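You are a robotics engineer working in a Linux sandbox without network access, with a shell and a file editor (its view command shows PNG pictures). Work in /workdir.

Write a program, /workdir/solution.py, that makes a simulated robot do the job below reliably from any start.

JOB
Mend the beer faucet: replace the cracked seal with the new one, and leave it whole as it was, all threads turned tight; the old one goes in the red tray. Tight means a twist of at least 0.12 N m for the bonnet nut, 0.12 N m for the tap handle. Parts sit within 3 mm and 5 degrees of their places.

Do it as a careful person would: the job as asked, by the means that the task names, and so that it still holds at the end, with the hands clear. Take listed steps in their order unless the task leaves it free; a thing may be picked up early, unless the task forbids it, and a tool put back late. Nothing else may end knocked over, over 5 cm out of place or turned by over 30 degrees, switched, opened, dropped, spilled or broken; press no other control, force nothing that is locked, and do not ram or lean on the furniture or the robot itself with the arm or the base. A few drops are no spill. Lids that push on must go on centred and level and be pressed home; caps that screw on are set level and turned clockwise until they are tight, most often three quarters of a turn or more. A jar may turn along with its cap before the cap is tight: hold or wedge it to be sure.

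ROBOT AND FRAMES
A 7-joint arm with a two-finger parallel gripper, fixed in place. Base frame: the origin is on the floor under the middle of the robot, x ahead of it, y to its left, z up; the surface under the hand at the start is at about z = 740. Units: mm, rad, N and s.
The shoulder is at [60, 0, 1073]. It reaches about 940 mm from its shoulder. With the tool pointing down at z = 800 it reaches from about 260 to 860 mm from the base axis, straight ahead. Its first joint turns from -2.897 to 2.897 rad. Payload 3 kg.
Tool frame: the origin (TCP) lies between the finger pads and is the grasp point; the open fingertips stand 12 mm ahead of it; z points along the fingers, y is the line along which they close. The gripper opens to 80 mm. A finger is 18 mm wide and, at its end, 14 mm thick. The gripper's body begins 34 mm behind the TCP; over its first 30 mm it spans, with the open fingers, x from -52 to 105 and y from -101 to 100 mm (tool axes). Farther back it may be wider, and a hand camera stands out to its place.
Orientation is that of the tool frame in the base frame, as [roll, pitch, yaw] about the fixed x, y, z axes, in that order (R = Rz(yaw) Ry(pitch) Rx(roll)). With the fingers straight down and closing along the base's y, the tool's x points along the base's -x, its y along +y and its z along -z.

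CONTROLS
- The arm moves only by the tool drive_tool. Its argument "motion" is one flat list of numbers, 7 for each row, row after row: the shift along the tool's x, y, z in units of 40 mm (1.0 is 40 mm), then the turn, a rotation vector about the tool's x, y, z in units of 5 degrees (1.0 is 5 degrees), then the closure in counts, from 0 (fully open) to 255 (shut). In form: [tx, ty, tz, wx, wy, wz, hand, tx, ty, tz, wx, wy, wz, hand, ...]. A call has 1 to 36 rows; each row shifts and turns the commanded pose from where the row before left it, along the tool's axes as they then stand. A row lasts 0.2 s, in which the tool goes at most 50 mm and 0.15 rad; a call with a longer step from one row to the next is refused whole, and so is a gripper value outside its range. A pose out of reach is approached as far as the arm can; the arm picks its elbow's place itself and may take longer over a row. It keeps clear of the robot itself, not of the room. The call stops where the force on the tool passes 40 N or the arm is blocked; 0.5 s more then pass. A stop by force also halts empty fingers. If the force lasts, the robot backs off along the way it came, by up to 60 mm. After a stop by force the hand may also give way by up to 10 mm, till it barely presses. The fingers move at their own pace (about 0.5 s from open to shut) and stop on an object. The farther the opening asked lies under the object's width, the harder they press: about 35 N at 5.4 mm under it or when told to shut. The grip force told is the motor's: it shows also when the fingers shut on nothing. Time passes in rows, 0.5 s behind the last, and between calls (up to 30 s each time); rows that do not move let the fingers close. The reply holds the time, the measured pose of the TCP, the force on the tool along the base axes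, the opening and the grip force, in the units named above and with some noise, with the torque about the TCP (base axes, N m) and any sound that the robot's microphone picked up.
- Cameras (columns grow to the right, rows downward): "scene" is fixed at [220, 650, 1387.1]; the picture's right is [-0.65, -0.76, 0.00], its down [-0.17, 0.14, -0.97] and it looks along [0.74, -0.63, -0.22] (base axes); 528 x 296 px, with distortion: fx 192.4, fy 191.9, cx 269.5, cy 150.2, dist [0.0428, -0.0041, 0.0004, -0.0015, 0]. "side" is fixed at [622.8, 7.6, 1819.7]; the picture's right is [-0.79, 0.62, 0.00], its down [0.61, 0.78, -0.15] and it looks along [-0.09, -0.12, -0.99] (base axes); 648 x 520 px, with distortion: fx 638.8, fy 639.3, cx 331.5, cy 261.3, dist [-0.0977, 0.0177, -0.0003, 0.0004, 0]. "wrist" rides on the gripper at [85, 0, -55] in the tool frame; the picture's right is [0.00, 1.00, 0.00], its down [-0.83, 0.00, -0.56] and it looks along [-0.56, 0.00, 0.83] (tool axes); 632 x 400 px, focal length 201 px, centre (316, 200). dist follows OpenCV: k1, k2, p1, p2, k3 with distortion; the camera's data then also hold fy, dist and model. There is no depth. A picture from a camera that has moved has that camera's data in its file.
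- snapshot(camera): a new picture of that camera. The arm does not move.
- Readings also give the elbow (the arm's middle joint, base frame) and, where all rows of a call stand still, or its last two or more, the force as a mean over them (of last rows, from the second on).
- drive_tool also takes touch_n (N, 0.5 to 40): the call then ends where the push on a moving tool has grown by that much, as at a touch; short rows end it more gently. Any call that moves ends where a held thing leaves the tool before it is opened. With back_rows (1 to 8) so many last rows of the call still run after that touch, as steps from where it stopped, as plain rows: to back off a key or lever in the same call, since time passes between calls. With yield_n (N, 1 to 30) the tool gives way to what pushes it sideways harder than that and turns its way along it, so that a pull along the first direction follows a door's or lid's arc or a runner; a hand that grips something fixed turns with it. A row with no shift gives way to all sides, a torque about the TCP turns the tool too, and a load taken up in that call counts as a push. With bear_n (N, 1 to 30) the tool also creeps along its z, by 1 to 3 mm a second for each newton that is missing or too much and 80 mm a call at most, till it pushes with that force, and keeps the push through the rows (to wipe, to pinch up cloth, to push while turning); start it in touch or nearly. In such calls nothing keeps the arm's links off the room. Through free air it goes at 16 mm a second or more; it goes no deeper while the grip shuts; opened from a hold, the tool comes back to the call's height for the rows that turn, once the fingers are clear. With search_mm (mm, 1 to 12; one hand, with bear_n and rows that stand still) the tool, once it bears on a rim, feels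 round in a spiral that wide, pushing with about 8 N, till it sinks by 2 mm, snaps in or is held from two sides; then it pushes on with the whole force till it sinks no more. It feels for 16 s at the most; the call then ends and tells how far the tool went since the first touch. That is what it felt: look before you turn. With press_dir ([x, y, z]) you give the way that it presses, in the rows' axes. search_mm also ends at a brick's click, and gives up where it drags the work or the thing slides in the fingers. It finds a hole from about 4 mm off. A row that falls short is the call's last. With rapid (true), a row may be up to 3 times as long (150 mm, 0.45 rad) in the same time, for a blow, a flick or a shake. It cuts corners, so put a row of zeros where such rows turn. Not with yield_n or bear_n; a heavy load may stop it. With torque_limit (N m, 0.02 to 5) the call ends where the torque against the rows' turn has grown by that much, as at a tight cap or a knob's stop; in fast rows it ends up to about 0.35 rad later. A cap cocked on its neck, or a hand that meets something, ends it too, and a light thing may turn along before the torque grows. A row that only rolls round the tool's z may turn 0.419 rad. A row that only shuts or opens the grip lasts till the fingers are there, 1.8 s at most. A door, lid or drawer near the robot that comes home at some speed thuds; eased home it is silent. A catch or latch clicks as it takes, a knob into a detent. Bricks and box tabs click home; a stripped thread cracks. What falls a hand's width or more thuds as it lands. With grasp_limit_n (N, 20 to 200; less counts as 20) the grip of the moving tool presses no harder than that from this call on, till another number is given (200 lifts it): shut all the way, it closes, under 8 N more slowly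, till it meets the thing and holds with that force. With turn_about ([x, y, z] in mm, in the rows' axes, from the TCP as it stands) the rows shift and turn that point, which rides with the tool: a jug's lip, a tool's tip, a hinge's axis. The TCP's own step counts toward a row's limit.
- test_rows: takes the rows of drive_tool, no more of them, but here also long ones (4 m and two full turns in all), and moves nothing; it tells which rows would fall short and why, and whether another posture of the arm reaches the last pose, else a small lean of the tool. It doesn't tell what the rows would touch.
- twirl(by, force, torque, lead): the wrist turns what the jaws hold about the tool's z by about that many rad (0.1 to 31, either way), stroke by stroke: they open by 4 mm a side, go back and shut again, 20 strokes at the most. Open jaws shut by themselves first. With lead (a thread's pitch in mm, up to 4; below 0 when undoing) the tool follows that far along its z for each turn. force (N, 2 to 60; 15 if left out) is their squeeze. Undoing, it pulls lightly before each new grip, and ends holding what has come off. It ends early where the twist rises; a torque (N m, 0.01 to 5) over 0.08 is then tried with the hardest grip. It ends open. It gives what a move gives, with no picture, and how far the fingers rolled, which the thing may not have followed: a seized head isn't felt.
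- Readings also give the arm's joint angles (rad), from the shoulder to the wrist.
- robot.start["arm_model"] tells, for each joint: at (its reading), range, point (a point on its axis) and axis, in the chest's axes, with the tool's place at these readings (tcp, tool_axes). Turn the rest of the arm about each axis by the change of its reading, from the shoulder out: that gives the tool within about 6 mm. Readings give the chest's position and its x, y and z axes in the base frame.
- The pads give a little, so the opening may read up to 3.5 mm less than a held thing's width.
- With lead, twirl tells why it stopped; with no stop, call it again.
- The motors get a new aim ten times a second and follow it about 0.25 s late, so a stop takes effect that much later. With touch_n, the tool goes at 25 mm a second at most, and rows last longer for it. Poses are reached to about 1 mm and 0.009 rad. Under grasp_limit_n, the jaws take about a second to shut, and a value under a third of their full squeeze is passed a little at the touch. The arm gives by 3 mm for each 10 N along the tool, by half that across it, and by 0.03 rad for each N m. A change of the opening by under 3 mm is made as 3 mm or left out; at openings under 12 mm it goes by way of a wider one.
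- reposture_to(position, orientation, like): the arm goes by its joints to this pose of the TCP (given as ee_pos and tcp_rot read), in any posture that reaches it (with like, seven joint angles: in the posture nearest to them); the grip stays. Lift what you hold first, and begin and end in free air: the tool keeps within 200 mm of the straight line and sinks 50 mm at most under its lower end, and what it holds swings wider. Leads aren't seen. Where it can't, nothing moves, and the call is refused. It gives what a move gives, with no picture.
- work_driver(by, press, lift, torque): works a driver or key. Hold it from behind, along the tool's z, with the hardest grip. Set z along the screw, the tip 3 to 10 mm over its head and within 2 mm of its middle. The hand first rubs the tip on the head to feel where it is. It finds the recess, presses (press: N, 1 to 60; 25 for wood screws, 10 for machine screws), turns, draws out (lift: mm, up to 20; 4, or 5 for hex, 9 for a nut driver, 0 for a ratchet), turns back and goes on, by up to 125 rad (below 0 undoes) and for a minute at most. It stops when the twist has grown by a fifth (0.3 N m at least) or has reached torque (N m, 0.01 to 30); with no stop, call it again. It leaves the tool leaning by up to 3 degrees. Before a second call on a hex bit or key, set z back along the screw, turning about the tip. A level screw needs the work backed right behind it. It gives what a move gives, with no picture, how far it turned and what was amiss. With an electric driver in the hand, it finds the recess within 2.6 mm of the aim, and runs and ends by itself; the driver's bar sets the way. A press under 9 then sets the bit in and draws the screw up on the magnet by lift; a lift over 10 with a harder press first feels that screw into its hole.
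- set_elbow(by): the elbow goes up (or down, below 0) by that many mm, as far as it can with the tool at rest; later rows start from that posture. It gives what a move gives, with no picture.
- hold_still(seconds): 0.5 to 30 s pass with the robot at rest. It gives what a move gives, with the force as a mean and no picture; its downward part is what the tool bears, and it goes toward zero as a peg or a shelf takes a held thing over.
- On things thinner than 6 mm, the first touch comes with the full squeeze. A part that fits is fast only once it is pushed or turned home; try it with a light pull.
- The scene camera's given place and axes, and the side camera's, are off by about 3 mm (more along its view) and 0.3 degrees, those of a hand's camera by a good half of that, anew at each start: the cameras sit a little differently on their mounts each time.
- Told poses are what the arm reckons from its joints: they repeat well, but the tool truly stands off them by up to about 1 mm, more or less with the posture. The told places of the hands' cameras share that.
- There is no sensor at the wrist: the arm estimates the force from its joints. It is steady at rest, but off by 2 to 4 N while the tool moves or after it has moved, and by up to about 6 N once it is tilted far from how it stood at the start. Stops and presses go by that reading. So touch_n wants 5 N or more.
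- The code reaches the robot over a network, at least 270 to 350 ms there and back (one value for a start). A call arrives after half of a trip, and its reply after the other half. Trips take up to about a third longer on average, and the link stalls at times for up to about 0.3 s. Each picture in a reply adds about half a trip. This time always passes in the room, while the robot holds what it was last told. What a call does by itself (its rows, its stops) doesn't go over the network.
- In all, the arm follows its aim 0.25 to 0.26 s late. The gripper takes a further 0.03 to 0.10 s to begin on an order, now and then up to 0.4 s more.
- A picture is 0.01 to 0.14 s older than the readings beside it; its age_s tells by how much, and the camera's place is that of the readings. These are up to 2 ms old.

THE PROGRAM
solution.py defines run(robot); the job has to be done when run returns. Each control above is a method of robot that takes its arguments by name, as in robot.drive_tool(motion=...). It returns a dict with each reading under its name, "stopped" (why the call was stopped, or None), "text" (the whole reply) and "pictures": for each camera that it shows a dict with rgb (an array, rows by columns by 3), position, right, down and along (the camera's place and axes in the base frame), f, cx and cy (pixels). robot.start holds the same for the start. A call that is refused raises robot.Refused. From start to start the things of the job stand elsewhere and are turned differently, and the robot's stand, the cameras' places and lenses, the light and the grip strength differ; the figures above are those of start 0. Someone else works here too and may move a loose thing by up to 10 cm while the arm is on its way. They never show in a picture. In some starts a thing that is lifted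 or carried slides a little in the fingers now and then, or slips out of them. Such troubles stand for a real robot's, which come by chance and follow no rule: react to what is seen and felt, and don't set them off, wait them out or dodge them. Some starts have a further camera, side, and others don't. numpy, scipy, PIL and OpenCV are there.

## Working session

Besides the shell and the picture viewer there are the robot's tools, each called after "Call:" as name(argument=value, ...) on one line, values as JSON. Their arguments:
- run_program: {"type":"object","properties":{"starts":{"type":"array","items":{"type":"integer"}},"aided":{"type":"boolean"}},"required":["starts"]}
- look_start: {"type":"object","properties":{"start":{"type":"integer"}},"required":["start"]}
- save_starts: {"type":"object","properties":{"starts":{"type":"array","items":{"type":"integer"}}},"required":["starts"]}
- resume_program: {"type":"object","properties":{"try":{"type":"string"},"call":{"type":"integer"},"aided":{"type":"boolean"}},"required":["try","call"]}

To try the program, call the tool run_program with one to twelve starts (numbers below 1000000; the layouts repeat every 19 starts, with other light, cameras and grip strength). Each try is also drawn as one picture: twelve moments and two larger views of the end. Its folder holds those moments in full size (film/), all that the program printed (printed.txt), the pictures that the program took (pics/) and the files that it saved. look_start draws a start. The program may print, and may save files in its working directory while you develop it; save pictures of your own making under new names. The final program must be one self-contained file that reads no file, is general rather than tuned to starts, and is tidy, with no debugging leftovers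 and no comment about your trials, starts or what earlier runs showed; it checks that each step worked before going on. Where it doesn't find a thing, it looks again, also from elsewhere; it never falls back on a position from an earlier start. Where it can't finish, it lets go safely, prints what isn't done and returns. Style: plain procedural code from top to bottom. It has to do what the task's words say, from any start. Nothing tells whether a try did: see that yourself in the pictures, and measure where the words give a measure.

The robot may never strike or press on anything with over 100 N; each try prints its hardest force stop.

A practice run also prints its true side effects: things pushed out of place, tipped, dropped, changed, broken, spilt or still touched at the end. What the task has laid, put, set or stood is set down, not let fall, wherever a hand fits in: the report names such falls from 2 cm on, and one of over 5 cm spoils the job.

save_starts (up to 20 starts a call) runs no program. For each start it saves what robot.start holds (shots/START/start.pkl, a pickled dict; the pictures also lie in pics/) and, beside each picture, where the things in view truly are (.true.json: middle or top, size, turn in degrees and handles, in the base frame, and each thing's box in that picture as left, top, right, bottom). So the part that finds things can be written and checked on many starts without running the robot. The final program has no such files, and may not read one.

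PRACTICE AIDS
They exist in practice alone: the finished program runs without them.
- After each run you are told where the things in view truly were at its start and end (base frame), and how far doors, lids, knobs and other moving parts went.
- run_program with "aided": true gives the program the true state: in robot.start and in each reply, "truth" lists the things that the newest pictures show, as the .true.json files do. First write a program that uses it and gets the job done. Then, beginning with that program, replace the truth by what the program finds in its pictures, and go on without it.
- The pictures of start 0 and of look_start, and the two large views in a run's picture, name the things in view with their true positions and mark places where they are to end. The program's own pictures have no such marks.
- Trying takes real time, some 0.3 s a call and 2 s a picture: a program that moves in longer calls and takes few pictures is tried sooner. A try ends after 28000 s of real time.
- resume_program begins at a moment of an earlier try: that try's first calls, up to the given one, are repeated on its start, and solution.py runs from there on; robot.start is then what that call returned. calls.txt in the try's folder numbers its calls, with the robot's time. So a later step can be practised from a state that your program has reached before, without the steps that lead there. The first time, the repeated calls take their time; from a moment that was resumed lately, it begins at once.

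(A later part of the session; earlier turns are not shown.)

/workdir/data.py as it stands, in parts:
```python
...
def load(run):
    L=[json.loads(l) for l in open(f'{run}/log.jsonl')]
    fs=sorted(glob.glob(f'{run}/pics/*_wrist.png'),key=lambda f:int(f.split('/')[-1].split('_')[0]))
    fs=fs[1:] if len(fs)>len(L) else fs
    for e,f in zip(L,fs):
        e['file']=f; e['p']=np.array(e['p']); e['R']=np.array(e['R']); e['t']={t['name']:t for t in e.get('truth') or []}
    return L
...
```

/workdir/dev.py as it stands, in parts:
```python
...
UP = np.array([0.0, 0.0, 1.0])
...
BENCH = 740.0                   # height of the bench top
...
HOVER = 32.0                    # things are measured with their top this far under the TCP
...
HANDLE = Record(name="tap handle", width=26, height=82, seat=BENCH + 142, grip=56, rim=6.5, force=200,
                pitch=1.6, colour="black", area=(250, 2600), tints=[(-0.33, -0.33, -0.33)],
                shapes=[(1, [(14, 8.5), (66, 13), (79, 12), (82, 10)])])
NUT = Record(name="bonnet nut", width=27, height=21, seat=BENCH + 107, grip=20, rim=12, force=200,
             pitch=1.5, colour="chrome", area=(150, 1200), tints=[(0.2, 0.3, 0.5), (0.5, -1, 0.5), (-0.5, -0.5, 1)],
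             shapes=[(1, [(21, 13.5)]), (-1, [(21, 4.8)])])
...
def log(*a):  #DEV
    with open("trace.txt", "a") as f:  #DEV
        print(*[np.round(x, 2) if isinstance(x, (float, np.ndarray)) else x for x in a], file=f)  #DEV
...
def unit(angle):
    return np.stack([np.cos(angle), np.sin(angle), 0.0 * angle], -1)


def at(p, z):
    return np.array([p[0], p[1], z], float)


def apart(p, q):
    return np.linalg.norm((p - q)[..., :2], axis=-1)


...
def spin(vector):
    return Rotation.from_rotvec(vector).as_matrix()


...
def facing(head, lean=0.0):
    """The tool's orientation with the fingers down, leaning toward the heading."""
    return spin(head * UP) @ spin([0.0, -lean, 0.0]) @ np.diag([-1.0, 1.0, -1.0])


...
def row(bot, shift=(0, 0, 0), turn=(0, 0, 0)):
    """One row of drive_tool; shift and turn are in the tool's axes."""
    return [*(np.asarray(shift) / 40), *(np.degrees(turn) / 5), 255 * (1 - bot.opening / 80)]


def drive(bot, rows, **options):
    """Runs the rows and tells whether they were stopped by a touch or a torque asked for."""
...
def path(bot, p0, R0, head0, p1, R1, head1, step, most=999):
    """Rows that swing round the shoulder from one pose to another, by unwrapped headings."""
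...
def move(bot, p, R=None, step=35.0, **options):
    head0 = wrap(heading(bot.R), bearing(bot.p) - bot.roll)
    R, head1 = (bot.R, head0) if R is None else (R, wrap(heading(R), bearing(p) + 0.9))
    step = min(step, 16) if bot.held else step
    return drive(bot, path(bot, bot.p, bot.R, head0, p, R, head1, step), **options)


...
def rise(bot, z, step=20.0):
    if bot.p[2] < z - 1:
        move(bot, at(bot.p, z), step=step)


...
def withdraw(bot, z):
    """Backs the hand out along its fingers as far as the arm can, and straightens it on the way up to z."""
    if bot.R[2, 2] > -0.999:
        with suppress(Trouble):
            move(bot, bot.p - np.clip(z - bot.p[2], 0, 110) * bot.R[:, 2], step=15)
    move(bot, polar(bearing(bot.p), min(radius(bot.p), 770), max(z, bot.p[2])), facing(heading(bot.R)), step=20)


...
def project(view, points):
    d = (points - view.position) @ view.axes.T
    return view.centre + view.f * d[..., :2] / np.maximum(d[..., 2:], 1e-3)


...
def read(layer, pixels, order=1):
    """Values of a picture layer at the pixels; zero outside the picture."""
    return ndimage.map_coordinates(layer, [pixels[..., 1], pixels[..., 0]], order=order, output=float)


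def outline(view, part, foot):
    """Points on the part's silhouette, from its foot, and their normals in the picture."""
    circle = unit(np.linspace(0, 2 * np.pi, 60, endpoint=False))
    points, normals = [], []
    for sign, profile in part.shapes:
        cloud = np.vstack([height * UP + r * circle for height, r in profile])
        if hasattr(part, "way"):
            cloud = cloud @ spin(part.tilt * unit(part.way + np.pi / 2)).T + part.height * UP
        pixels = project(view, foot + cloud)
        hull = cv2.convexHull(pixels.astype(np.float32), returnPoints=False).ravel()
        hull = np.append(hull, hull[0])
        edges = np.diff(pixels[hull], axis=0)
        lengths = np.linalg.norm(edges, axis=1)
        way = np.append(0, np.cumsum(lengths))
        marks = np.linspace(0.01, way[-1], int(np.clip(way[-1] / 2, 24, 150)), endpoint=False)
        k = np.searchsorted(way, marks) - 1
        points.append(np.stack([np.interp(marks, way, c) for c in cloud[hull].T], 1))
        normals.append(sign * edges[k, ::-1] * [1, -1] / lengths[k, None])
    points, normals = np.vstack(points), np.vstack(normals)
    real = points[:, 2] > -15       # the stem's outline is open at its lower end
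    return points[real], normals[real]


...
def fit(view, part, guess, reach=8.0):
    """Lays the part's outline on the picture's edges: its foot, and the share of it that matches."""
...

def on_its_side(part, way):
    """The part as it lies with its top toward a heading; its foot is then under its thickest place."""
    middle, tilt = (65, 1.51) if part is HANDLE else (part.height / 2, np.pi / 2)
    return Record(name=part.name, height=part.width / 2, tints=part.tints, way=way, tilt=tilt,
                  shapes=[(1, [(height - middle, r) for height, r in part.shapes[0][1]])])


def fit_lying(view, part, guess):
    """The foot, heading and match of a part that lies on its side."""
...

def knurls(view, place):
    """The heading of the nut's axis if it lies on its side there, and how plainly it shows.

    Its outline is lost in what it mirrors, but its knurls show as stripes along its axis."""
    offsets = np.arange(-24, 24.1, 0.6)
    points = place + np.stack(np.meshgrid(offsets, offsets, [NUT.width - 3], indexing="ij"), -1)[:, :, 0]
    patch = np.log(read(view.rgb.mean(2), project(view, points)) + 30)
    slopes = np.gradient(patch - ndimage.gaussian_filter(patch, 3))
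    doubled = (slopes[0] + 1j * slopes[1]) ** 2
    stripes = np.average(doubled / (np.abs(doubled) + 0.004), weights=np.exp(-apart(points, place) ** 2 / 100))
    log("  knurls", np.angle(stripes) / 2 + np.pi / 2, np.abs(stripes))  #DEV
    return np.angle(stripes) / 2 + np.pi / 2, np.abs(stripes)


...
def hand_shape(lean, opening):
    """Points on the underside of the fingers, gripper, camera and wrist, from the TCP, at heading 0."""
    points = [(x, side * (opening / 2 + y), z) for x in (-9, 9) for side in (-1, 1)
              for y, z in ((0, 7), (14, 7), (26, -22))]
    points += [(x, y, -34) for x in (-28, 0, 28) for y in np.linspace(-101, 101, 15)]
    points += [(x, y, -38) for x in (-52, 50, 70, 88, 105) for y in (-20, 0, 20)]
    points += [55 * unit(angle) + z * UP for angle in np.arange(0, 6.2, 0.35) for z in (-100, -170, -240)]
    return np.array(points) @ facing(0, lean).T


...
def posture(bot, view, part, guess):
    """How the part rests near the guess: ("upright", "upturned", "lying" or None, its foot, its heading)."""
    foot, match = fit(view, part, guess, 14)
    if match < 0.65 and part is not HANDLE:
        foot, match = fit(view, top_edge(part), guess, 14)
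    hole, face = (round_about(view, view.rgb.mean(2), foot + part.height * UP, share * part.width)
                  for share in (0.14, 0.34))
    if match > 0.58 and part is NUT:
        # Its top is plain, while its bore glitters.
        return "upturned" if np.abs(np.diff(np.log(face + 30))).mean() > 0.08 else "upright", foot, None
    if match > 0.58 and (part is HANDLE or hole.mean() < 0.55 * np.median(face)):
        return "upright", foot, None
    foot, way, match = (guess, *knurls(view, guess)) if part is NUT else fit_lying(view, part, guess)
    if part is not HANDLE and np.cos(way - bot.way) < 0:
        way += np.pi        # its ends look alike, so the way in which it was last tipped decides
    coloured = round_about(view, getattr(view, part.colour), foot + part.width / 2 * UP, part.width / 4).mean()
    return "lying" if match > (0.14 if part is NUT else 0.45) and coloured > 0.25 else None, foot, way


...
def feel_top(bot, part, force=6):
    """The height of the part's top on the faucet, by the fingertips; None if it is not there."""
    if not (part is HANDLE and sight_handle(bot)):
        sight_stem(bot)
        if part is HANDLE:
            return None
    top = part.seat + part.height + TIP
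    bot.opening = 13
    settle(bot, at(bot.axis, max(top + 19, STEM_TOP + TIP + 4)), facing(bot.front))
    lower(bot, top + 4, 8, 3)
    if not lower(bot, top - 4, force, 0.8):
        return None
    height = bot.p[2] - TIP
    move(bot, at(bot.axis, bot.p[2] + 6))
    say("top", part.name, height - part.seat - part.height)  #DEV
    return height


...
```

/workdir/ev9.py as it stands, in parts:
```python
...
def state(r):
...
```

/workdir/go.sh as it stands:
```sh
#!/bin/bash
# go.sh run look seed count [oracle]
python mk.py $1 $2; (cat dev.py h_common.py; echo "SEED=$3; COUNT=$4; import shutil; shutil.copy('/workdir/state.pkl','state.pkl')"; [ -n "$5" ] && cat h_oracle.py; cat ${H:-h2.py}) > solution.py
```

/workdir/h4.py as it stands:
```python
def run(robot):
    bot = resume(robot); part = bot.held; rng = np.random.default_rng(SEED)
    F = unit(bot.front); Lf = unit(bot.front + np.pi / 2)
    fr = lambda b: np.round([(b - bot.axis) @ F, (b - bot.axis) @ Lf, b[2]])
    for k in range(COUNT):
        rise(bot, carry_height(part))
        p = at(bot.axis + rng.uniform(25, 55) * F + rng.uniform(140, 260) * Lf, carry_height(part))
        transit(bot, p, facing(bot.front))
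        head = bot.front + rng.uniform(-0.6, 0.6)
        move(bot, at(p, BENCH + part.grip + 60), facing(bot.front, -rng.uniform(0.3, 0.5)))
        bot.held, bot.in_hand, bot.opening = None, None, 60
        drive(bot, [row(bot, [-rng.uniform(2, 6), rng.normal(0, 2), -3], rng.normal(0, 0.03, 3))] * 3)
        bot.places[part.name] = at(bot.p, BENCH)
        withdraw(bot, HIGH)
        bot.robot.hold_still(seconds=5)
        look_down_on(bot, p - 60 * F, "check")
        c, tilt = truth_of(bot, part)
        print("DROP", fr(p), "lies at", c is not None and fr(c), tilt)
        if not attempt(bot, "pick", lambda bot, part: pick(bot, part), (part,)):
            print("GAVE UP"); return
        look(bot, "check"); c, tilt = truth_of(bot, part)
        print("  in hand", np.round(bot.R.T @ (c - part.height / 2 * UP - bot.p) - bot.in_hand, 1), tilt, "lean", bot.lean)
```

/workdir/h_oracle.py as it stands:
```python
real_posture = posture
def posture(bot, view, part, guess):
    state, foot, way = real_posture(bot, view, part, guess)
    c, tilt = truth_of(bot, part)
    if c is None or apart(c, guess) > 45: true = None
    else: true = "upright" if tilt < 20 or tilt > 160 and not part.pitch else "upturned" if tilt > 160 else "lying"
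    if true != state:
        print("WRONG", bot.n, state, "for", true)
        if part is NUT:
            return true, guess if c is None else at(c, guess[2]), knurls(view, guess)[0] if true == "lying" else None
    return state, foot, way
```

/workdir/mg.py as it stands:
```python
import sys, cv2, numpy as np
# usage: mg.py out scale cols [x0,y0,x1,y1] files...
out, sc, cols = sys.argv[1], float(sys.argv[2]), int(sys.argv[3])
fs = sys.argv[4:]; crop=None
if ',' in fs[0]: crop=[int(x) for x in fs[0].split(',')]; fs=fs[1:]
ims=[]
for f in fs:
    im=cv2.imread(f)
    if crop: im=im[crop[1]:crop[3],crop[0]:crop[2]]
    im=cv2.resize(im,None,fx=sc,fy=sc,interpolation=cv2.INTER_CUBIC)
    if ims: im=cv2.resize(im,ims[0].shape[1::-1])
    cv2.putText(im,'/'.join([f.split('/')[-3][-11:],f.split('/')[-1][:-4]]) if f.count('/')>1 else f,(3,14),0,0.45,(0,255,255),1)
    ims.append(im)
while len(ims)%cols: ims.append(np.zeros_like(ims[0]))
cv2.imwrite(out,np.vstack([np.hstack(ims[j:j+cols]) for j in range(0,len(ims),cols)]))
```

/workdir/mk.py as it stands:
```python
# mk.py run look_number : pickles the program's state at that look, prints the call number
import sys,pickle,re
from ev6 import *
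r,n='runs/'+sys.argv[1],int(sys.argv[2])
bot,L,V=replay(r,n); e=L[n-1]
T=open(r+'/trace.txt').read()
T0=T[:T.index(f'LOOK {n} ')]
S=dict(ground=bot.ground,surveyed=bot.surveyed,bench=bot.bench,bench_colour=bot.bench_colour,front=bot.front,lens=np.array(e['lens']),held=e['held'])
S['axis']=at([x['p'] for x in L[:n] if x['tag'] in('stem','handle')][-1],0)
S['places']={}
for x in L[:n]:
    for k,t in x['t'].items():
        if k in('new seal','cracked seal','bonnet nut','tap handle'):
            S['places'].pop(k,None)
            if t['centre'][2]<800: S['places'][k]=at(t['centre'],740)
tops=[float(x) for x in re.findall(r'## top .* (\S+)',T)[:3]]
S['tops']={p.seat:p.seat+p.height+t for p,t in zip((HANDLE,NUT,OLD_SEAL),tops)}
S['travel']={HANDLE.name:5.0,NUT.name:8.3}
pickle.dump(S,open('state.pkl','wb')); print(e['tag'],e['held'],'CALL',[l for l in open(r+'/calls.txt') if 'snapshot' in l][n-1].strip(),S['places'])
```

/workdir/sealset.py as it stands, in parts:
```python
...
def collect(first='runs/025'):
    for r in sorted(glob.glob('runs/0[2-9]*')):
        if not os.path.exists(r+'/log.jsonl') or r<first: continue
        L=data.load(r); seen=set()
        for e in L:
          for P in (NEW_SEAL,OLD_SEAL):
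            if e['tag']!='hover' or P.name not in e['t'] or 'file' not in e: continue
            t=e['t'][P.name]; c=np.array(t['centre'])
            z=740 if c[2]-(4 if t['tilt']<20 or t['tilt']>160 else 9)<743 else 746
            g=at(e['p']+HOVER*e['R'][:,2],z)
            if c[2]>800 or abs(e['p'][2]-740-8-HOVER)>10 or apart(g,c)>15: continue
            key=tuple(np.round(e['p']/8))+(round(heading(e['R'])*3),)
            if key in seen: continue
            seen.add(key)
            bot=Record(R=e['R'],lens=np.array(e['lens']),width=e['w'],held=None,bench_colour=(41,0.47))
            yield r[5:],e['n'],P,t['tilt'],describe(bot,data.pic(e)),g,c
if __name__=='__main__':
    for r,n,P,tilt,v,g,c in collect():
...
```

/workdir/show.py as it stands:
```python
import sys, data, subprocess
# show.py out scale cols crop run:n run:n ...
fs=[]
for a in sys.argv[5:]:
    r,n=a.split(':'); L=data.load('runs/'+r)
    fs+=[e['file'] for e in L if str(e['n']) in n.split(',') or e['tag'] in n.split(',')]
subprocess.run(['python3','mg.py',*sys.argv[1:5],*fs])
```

View /workdir/v/a.png

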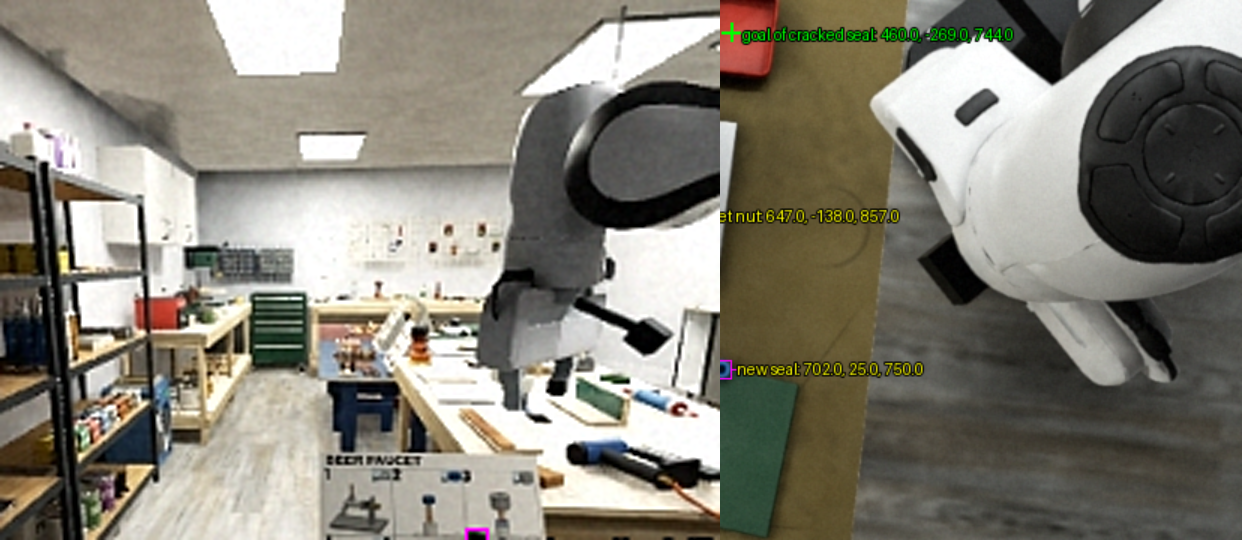

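```bash
cd /workdir && python3 - <<'E'
s=open('dev.py').read()
def rep(a,b):
    global s
    assert s.count(a)==1,a
    s=s.replace(a,b)
rep('''    """Backs the hand out along its fingers as far as the arm can, and straightens it on the way up to z."""
    if bot.R[2, 2] > -0.999:
        with suppress(Trouble):
            move(bot, bot.p - np.clip(z - bot.p[2], 0, 110) * bot.R[:, 2], step=15)
''','''    """Takes the hand straight up toward z as far as the arm can, and straightens it there."""
    with suppress(Trouble):
        rise(bot, z, 15)
''')
rep('''    points += [55 * unit(angle)''','''    points += [(x, y, z) for x, z in ((110, -70), (88, -125), (88, -165)) for y in (-20, 0, 20)]
    points += [55 * unit(angle)''')
open('dev.py','w').write(s)
h=open('h4.py').read()
h=h.replace("        move(bot, at(p, BENCH + part.grip + 60), facing(bot.front, -rng.uniform(0.3, 0.5)))","        with suppress(Trouble): move(bot, at(p, BENCH + part.grip + 60), facing(bot.front, -rng.uniform(0.3, 0.4)))")
h=h.replace("        drive(bot, [row(bot, [-rng","        with suppress(Trouble): drive(bot, [row(bot, [-rng")
open('h4.py','w').write(h)
E
H=h4.py ./go.sh 047_start404 13 2 6; rm -f trace.txt
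```

```text
spot tap handle CALL 87 137.8 s snapshot {'new seal': array([437., 537., 740.])}
```

Call:
resume_program(try="047_start404", call=87, aided=true)

```text
start 404: the program ran to its end; ended at 1296 s after 451 calls; force stops 0; side effects: faucet handle is still touched; picture: runs/051_start404/film.png
truly, at the start (base frame, mm): new seal middle [437.0, 537.0, 750.0], turned 169.0 degrees; bonnet nut middle [555.0, 310.0, 857.0], turned -90.0 degrees; tap handle middle [555.0, 310.0, 923.0], turned -90.0 degrees; faucet scrap top [515.0, 85.0, 744.0], turned -90.0 degrees
truly, at the end (base frame, mm): new seal middle [437.0, 536.0, 750.0], turned 169.0 degrees; bonnet nut middle [555.0, 310.0, 857.0], turned -90.0 degrees; tap handle middle [410.0, 326.0, 806.0], turned 130.0 degrees; faucet scrap top [515.0, 85.0, 744.0], turned -90.0 degrees; beer faucet middle [555.0, 285.0, 819.0], turned -90.0 degrees; bar mat middle [458.0, 517.0, 743.0], turned -79.0 degrees; red tray middle [515.0, 85.0, 752.0], turned -90.0 degrees; faucet leaflet middle [764.0, 370.0, 873.0], turned -91.0 degrees; table football ball middle [714.0, 75.0, 761.0], turned -154.0 degrees; odds dish middle [714.0, 75.0, 749.0], turned -64.0 degrees
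DROP [ 33. 176. 991.] lies at [ 44. 172. 754.] 92
The tap handle has fallen over; standing it up.
The tap handle has fallen over; standing it up.
  in hand [-0.4  0.4 -0.1] 0 lean 0.0
DROP [ 45. 207. 991.] lies at [ 53. 176. 752.] 87
The tap handle has fallen over; standing it up.
The tap handle has fallen over; standing it up.
  in hand [-0.9 -0.5  0.6] 0 lean 0.0
DROP [ 37. 162. 991.] lies at [ 58. 158. 752.] 87
The tap handle has fallen over; standing it up.
The tap handle has fallen over; standing it up.
Trying to pick: the hand met something on its way down.
The tap handle has fallen over; standing it up.
The tap handle has fallen over; standing it up.
  in hand [-0.8  0.1  0.6] 0 lean 0.0
DROP [ 46. 153. 991.] lies at [ 48. 177. 752.] 87
The tap handle has fallen over; standing it up.
The tap handle has fallen over; standing it up.
  in hand [-0.5  0.1 -0.3] 0 lean 0.0
DROP [ 40. 211. 991.] lies at [ 53. 217. 752.] 87
The tap handle has fallen over; standing it up.
The tap handle has fallen over; standing it up.
  in hand [-0.9  0.6 -0.1] 0 lean 0.0
DROP [ 35. 203. 991.] lies at [ 63. 209. 752.] 87
The tap handle has fallen over; standing it up.
The tap handle has fallen over; standing it up.
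  in hand [-0.7 -0.5 -0.3] 1 lean 0.0
```

```bash
cd /workdir && grep -v "^  fit\|blob" runs/051_start404/trace.txt | sed 's/new seal [^;]*; //;s/bonnet nut [^;]*; //' | cut -c1-140 | grep -B14 "TROUBLE"; ./go.sh 047_start400 13 11 8; rm -f trace.txt
```

```text
    t568.1 p[419.1, 327.8, 989.7] r[3.142, 0.007, -2.407] F[0.2, -1.7, -0.9] Tz-0.07 w79.8 q7 -0.175 
  LOOK 37 high tap handle [398.0, 309.0, 752.0] 87;
  heading -0.0 0.0 0 25.0
    t571.1 p[395.5, 309.3, 990.0] r[3.14, -0.002, -2.396] F[0.6, 0.5, 0.0] Tz-0.02 w47.8 q7 -0.293 
    t577.4 p[395.0, 308.3, 854.4] r[3.14, -0.002, -2.396] F[1.2, -0.2, 1.6] Tz-0.14 w47.8 q7 0.358 
  LOOK 38 hover tap handle [398.0, 309.0, 752.0] 87;
  posture lying [415.6  323.89 740.  ] 0.72
    t582.9 p[395.1, 308.9, 989.4] r[-3.141, -0.002, -2.396] F[0.3, -0.8, -0.6] Tz-0.12 w47.8 q7 -0.314 
  swing 15.96 -0.02 -0.77
    t584.7 p[415.6, 323.4, 988.9] r[3.141, 0.0, -2.419] F[0.1, -0.4, 0.6] Tz-0.04 w50.8 q7 -0.218 
    t591.9 p[415.5, 323.9, 830.7] r[-3.141, 0.0, -2.426] F[0.0, -0.6, 1.0] Tz-0.03 w50.8 q7 -0.469 
    t594.6 p[415.1, 323.7, 784.1] r[3.14, -0.768, -2.417] F[-2.7, -0.3, 0.6] Tz-0.11 w50.8 q7 -0.342 
    t596.4 p[416.2, 324.8, 771.3] r[-3.129, -0.758, -2.429] F[0.0, 0.0, 0.0] Tz-0.13 w50.8 q7 -0.34 stopped in row 1: the force on the tool 
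    t597.5 p[414.5, 323.3, 783.3] r[-3.142, -0.766, -2.421] F[0.3, 0.5, -0.2] Tz-0.15 w50.8 q7 -0.347 
## TROUBLE the hand met something on its way down
spot tap handle CALL 96 145.9 s snapshot {'new seal': array([129., 460., 740.])}
```

Call:
resume_program(try="047_start400", call=96, aided=true)

```text
start 400: the program ran to its end; ended at 445 s after 153 calls; force stops 0; side effects: none; picture: runs/052_start400/film.png
truly, at the start (base frame, mm): new seal middle [129.0, 460.0, 744.0], turned 71.0 degrees; bonnet nut middle [209.0, 576.0, 857.0], turned -45.0 degrees; tap handle middle [209.0, 576.0, 923.0], turned -45.0 degrees; faucet scrap top [339.0, 389.0, 744.0], turned -45.0 degrees
truly, at the end (base frame, mm): new seal middle [129.0, 460.0, 744.0], turned 71.0 degrees; bonnet nut middle [209.0, 576.0, 857.0], turned -45.0 degrees; tap handle middle [116.0, 612.0, 752.0], turned -49.0 degrees; faucet scrap top [339.0, 389.0, 744.0], turned -45.0 degrees; beer faucet middle [226.0, 559.0, 819.0], turned -45.0 degrees; bar mat middle [46.0, 697.0, 743.0], turned -45.0 degrees; faucet leaflet middle [363.0, 731.0, 873.0], turned -45.0 degrees; red tray middle [339.0, 389.0, 752.0], turned -45.0 degrees; table football ball middle [417.0, 453.0, 761.0], turned -134.0 degrees; odds dish middle [417.0, 453.0, 749.0], turned -44.0 degrees
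DROP from [-41.  31. 991.]
  lies at [-39.  90. 752.] 87
no match at hover tap handle
Trying to pick: the tap handle was not found.
no match at hover tap handle
Trying to pick: the tap handle was not found.
no match at hover tap handle
Trying to pick: the tap handle was not found.
no match at hover tap handle
Trying to pick: the tap handle was not found.
no match at hover tap handle
Trying to pick: the tap handle was not found.
GAVE UP
```

```bash
cd /workdir && grep -v "^    t" runs/052_start400/trace.txt | sed 's/new seal [^;]*; //;s/bonnet nut [^;]*; //' | cut -c1-140 | awk '/^  fit/{c++; if($NF>best){best=$NF;bl=$0}; next} {if(c){print bl, "(best of",c")"; c=0;best=0}; print}' | head -24; python3 show.py v/a.png 1.0 2 0,0,632,400 052_start400:2,3,4
```

```text
  LOOK 1 spot tap handle [102.0, 715.0, 974.0] 0;
  spot [ 96. 676. 746.] 0.1
  LOOK 2 check tap handle [116.0, 612.0, 752.0] 87;
  LOOK 3 high tap handle [116.0, 612.0, 752.0] 87;
  blob tap handle [116.25 598.41 789.2 ] 1566.26 0.87
  LOOK 4 high tap handle [116.0, 612.0, 752.0] 87;
  blob tap handle [111.22 597.15 789.2 ] 1686.43 0.88
  heading -0.7 0.0 0 7.54
  LOOK 5 hover tap handle [116.0, 612.0, 752.0] 87;
  fit tap handle [134.98 647.56 740.  ] off [23.76 50.41] match 0.63 (best of 57)
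  posture None [134.98 647.56 740.  ] 0.72
## no match at hover tap handle
  LOOK 6 high tap handle [116.0, 612.0, 752.0] 87;
  blob tap handle [110.2  596.96 789.2 ] 1686.85 0.88
  LOOK 7 high tap handle [116.0, 612.0, 752.0] 87;
  blob tap handle [ 88.99 572.96 789.2 ] 272.95 0.66
  blob tap handle [115.88 574.18 789.2 ] 353.38 0.48
  LOOK 8 high tap handle [116.0, 612.0, 752.0] 87;
  blob tap handle [110.51 593.96 789.2 ] 1557.27 0.88
  blob tap handle [-104.8   794.96  789.2 ] 686.88 0.44
  LOOK 9 high tap handle [116.0, 612.0, 752.0] 87;
  LOOK 10 high tap handle [116.0, 612.0, 752.0] 87;
  blob tap handle [107.68 606.29 789.2 ] 2000.1 0.89
  LOOK 11 high tap handle [116.0, 612.0, 752.0] 87;
```

View /workdir/v/a.png

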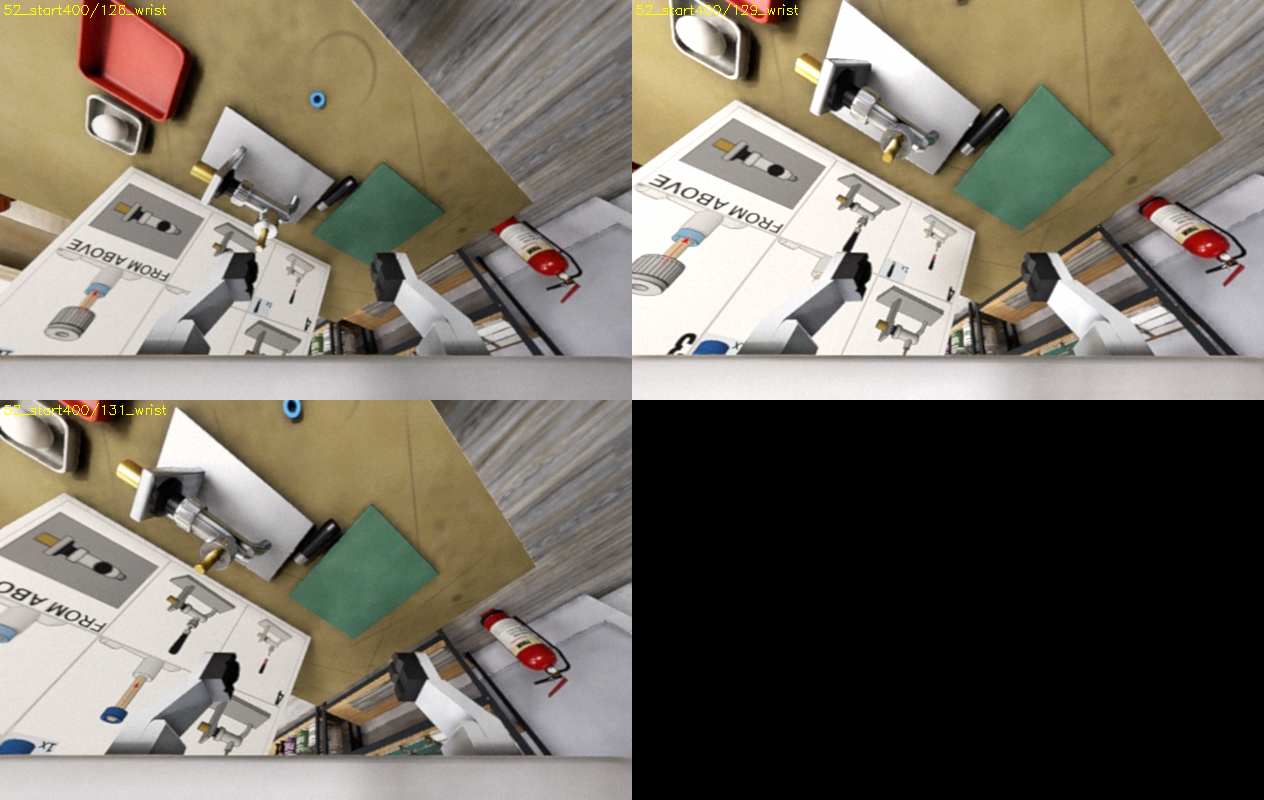

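```bash
cd /workdir && cat > ev17.py <<'E'
# lying handle: posture() on stored hover views
import glob,re,sys,pickle,os,numpy as np,data,dev,cv2
from dev import *
dev.log=lambda *a:None
def cases():
    if os.path.exists('lyh.pkl') and len(sys.argv)<2: return pickle.load(open('lyh.pkl','rb'))
    from ev9 import state
    C=[];seen=set()
    for r in sorted(glob.glob('runs/0[2-9]*')):
        if not os.path.exists(r+'/log.jsonl'): continue
        L=data.load(r); T=open(r+'/trace.txt').read()
        E=[e for e in L if e['tag']=='hover' and 'tap handle' in e['t'] and e['t']['tap handle']['tilt']>60 and 'file' in e]
        if not E: continue
        try: bot,L,V=state(r)
        except Exception as ex: print(r,repr(ex)); continue
        for e in E:
            c=np.array(e['t']['tap handle']['centre']); key=(r[-3:],*c)
            g=e['p']+HOVER*e['R'][:,2]-82*UP
            if key in seen or apart(g,c)>45 or not 735<g[2]<756: continue
            seen.add(key); C.append((r[5:],e['n'],V(e),at(g,740+6*round((g[2]-740)/6)),c))
    pickle.dump(C,open('lyh.pkl','wb')); return C
if __name__=='__main__':
    ims=[]
    for r,n,v,g,c in cases():
        st,foot,way=posture(Record(way=0),v,HANDLE,g)
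        err=apart(foot-24*unit(way),c) if way is not None else -1
        print(r,n,st,'guess off',apart(g,c).round(),'err',np.round(err,1),'BAD' if st!='lying' or err>7 else '')
        im=v.rgb[...,::-1].astype(np.uint8).copy()
        if way is not None:
            for p in project(v,foot+outline(v,on_its_side(HANDLE,way),foot)[0]): im[int(np.clip(p[1]+.5,0,399)),int(np.clip(p[0]+.5,0,631))]=(0,0,255)
        u,w=project(v,c).astype(int); ims.append(cv2.getRectSubPix(im,(170,170),(float(u),float(w))))
    ims+=[ims[0]*0]*(-len(ims)%8); cv2.imwrite('v/a.png',np.vstack([np.hstack(ims[i:i+8]) for i in range(0,len(ims),8)]))
E
time python3 ev17.py new | awk '{printf "%s | ", $0; if(NR%2==0) print ""}'; rm -f trace.txt
```

```text
025_start238 43 lying guess off 12.0 err 1.3  | 026_start245 32 lying guess off 32.0 err 0.5  | 
027_start244 72 lying guess off 21.0 err 2.0  | 034_start242 5 lying guess off 23.0 err 50.0 BAD | 
034_start242 9 lying guess off 25.0 err 1.8  | 034_start242 37 lying guess off 26.0 err 3.1  | 
034_start242 41 lying guess off 26.0 err 3.0  | 047_start407 71 lying guess off 27.0 err 7.6 BAD | 
048_start404 4 lying guess off 23.0 err 1.8  | 048_start404 8 lying guess off 2.0 err 0.8  | 
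048_start404 21 lying guess off 20.0 err 2.9  | 048_start404 25 lying guess off 3.0 err 1.2  | 
048_start404 38 lying guess off 20.0 err 1.5  | 048_start404 42 lying guess off 23.0 err 0.3  | 
048_start404 54 lying guess off 19.0 err 2.3  | 048_start404 58 lying guess off 1.0 err 1.2  | 
050_start404 3 lying guess off 5.0 err 2.4  | 050_start404 7 lying guess off 19.0 err 0.9  | 
051_start404 3 lying guess off 5.0 err 12.1 BAD | 051_start404 7 lying guess off 9.0 err 0.7  | 
051_start404 18 lying guess off 4.0 err 16.0 BAD | 051_start404 22 lying guess off 10.0 err 1.5  | 
051_start404 34 lying guess off 4.0 err 4.0  | 051_start404 38 lying guess off 3.0 err 1.0  | 
051_start404 44 lying guess off 5.0 err 1.2  | 051_start404 55 lying guess off 6.0 err 4.0  | 
051_start404 59 lying guess off 11.0 err 1.2  | 051_start404 70 lying guess off 7.0 err 9.1 BAD | 
051_start404 74 lying guess off 10.0 err 1.0  | 051_start404 85 lying guess off 7.0 err 10.8 BAD | 
051_start404 89 lying guess off 11.0 err 1.1  | 052_start400 5 None guess off 16.0 err 20.0 BAD | 
real	1m48.812s
user	1m43.907s
sys	0m4.069s
```

View /workdir/v/a.png

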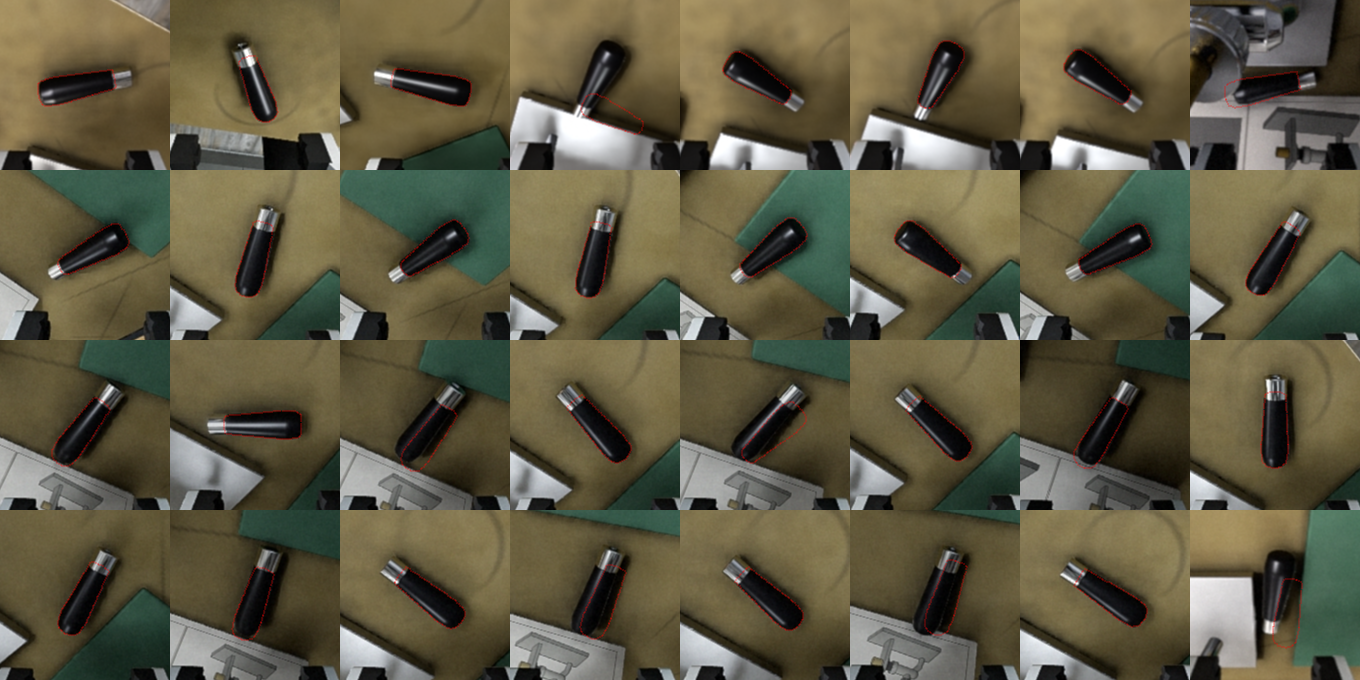

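```bash
cd /workdir && python3 - <<'E'
s=open('dev.py').read()
def rep(a,b):
    global s
    assert s.count(a)==1,a
    s=s.replace(a,b)
old=s[s.index("def on_its_side("):s.index("def knurls(")]
rep(old,'''def level_grid(middle, reach, step):
    offsets = np.arange(-reach, reach + 0.1, step)
    return middle + np.stack(np.meshgrid(offsets, offsets, [0.0], indexing="ij"), -1)[:, :, 0]


def fit_on_edge(view, seal, guess):
    """The foot, heading and match of a seal that stands on its edge."""
    shapes = [(1, [(-seal.height / 2, seal.width / 2), (seal.height / 2, seal.width / 2)])]
    way = 0.0
    for spread in (np.arange(0, np.pi, 0.17), np.linspace(-0.16, 0.16, 9)):
        models = [Record(name=seal.name, height=seal.width / 2, tints=seal.tints, shapes=shapes, way=one)
                  for one in way + spread]
        foot, match, way = max(((*fit(view, model, guess, 16), model.way) for model in models), key=lambda one: one[1])
    return foot, way, match


def fit_lying_handle(view, guess):
    """The foot (under its thickest place), heading and match of the handle as it lies on its side.

    Its outline is lost among shadows, so its black body and bright ferrule are matched as areas."""
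    points, window = level_grid(guess, 126, 1.5), level_grid(0 * UP, 72, 1.5)
    pixels = project(view, points + 11 * UP)
    grey = view.clear & (view.sat < 0.5)
    black, bright = read(grey & view.black, pixels), read(grey & ~view.black, pixels)
    heights, radii = np.transpose(HANDLE.shapes[0][1])
    results = []
    for way in np.arange(0, 2 * np.pi, 0.06):
        along, across = window @ unit(way) + heights[radii.argmax()], window @ unit(way + np.pi / 2)
        outside = np.maximum(np.abs(across) - np.interp(along, heights, radii), np.abs(along - 41) - 41)
        body, ferrule, around = (mask / mask.sum() for mask in (
            (outside < 0) & (along > 16), (outside < 0) & (along < 12), (outside > 2) & (outside < 7)))
        scores = cv2.filter2D(black, -1, body - around) + 0.4 * cv2.filter2D(bright, -1, ferrule - body)
        scores[apart(points, guess) > 55] = -np.inf
        results.append((points.reshape(-1, 3)[scores.argmax()], way, scores.max()))
    log("  lying", *max(results, key=lambda result: result[2]))  #DEV
    return max(results, key=lambda result: result[2])


''')
rep('''spin(part.tilt * unit(part.way + np.pi / 2)).T''','''spin(np.pi / 2 * unit(part.way + np.pi / 2)).T''')
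rep('''    offsets = np.arange(-24, 24.1, 0.6)
    points = place + np.stack(np.meshgrid(offsets, offsets, [NUT.width - 3], indexing="ij"), -1)[:, :, 0]
''','''    points = level_grid(place + (NUT.width - 3) * UP, 24, 0.6)
''')
rep('''    foot, way, match = (guess, *knurls(view, guess)) if part is NUT else fit_lying(view, part, guess)
    if part is not HANDLE and np.cos(way - bot.way) < 0:
''','''    if part is HANDLE:
        foot, way, match = fit_lying_handle(view, guess)
        return "lying" if match > 0.6 else None, foot, way
    foot, way, match = (guess, *knurls(view, guess)) if part is NUT else fit_on_edge(view, part, guess)
    if np.cos(way - bot.way) < 0:
''')
open('dev.py','w').write(s)
e=open('ev17.py').read()
e=e.replace("for p in project(v,foot+outline(v,on_its_side(HANDLE,way),foot)[0])","for p in project(v,foot+outline(v,Record(height=13,way=way,shapes=[(1,[(h-66,r) for h,r in HANDLE.shapes[0][1]])]),foot)[0])")
e=e.replace("print(r,n,st,'guess off',apart(g,c).round(),","print(r[:3],n,st,round(fit_lying_handle(v,g)[2],2),").replace("foot-24*","foot-25*")
open('ev17.py','w').write(e)
E
time python3 ev17.py | awk '{printf "%s | ", $0; if(NR%4==0) print ""}'; rm -f trace.txt
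```

```text
025 43 lying 1.19 err 1.7  | 026 32 lying 0.8 err 20.6 BAD | 027 72 lying 1.07 err 1.3  | 034 5 lying 0.8 err 2.0  | 
034 9 lying 1.11 err 15.1 BAD | 034 37 lying 0.81 err 1.5  | 034 41 lying 1.07 err 15.9 BAD | 047 71 lying 1.05 err 16.2 BAD | 
048 4 lying 1.05 err 3.8  | 048 8 lying 1.2 err 4.7  | 048 21 lying 1.18 err 6.4  | 048 25 lying 1.16 err 2.2  | 
048 38 lying 1.23 err 1.7  | 048 42 lying 1.27 err 2.1  | 048 54 lying 1.16 err 4.8  | 048 58 lying 1.12 err 2.4  | 
050 3 lying 1.1 err 26.6 BAD | 050 7 lying 0.87 err 2.0  | 051 3 lying 1.2 err 28.4 BAD | 051 7 lying 1.1 err 3.5  | 
051 18 lying 1.03 err 5.3  | 051 22 lying 1.09 err 2.9  | 051 34 lying 1.05 err 19.6 BAD | 051 38 lying 1.2 err 5.3  | 
051 44 lying 1.19 err 4.3  | 051 55 lying 1.21 err 27.5 BAD | 051 59 lying 1.14 err 2.4  | 051 70 lying 1.18 err 4.9  | 
051 74 lying 1.14 err 3.3  | 051 85 lying 1.14 err 21.1 BAD | 051 89 lying 1.14 err 2.8  | 052 5 lying 0.85 err 5.4  | 
real	0m44.785s
user	0m43.846s
sys	0m0.515s
```

View /workdir/v/a.png

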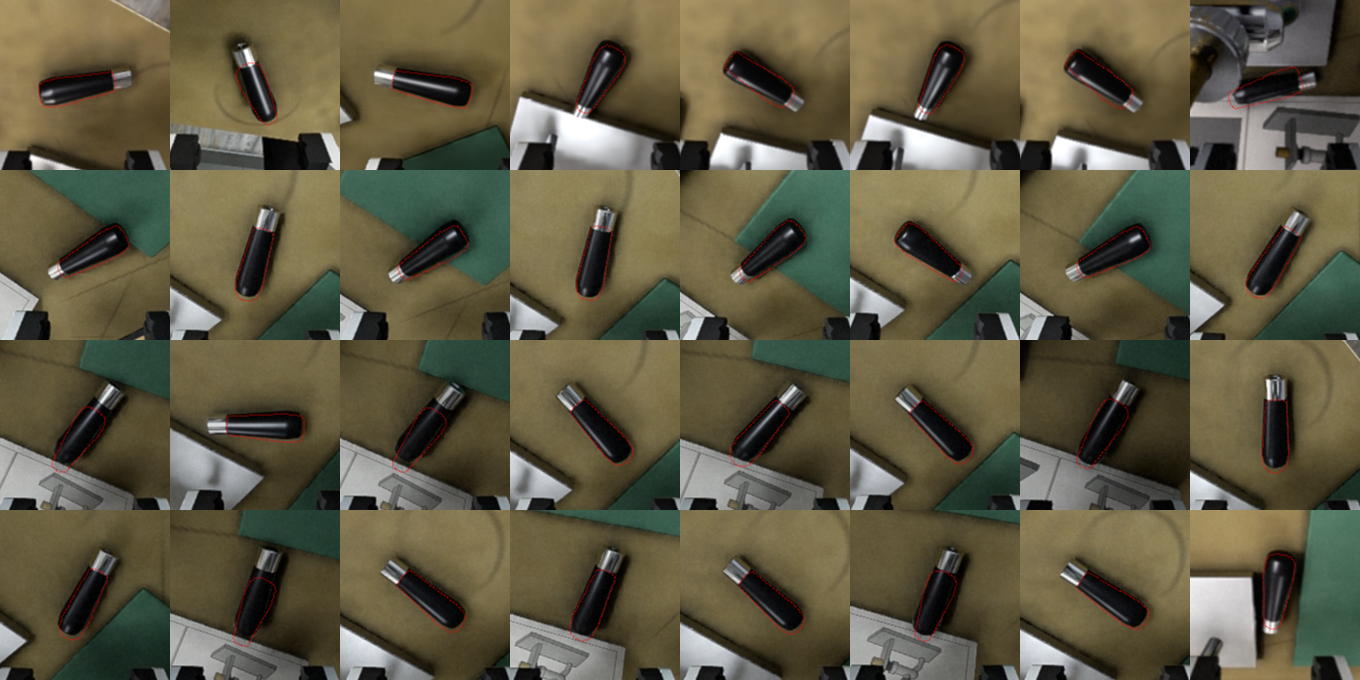

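```bash
cd /workdir && ls && wc -l dev.py dev_v6.py final_v6.py && cat build.py twin.sh go.sh
```

```text
aided.py
aided2.py
base2.py
body.py
build.py
col.py
crops.py
data.py
dev.py
dev_v1.py
dev_v2.py
dev_v3.py
dev_v4.py
dev_v5.py
dev_v6.py
ev1.py
ev10.py
ev11.py
ev12.py
ev13.py
ev14.py
ev15.py
ev16.py
ev17.py
ev2.py
ev3.py
ev4.py
ev5.py
ev6.py
ev7.py
ev8.py
ev9.out
ev9.py
final_v6.py
go.sh
h1.py
h2.py
h3.py
h4.py
h_common.py
h_oracle.py
hb.npy
lib.py
lyh.pkl
mg.py
mk.py
mont.py
nutset.py
ortho.py
ov.py
pics
runs
sealset.py
shots
show.py
solution.py
start0
state.pkl
summ.py
t1.py
t2.py
t3.py
t4.py
tr.sh
tune.py
twin.sh
v
vis.py
  1235 dev.py
  1196 dev_v6.py
  1150 final_v6.py
  3581 total
import re
s=open('dev.py').read()
s=''.join(l for l in s.splitlines(True) if not l.rstrip().endswith('#DEV'))
s=s.replace(', tag=""','').replace('look(bot, tag)','look(bot)')
s=re.sub(r'look\(bot, "[^"]*"\)','look(bot)',s)
s=re.sub(r'(look_down_on\(bot, [^"\n]*?), "[^"]*"\)',r'\1)',s)
s=s.replace('''# ---------------------------------------------------------------- geometry''','''# ---------------------------------------------------------------- geometry''')
open('solution.py','w').write(s)
for i,l in enumerate(s.split('\n'),1):
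    if len(l)>120: print(i,len(l),l.strip()[:100])
print(len(s.split('\n')),'lines', [w for w in ('DEV','log(','say(','json','truth','tag') if re.search(r'(?<![\w.])'+re.escape(w),s)])
#!/bin/bash
# logging twin of the final program: same calls, no extra looks
grep -v -E '^\s+look\(bot, "[a-z ]*"\)  #DEV' dev.py > solution.py
#!/bin/bash
# go.sh run look seed count [oracle]
python mk.py $1 $2; (cat dev.py h_common.py; echo "SEED=$3; COUNT=$4; import shutil; shutil.copy('/workdir/state.pkl','state.pkl')"; [ -n "$5" ] && cat h_oracle.py; cat ${H:-h2.py}) > solution.py
```

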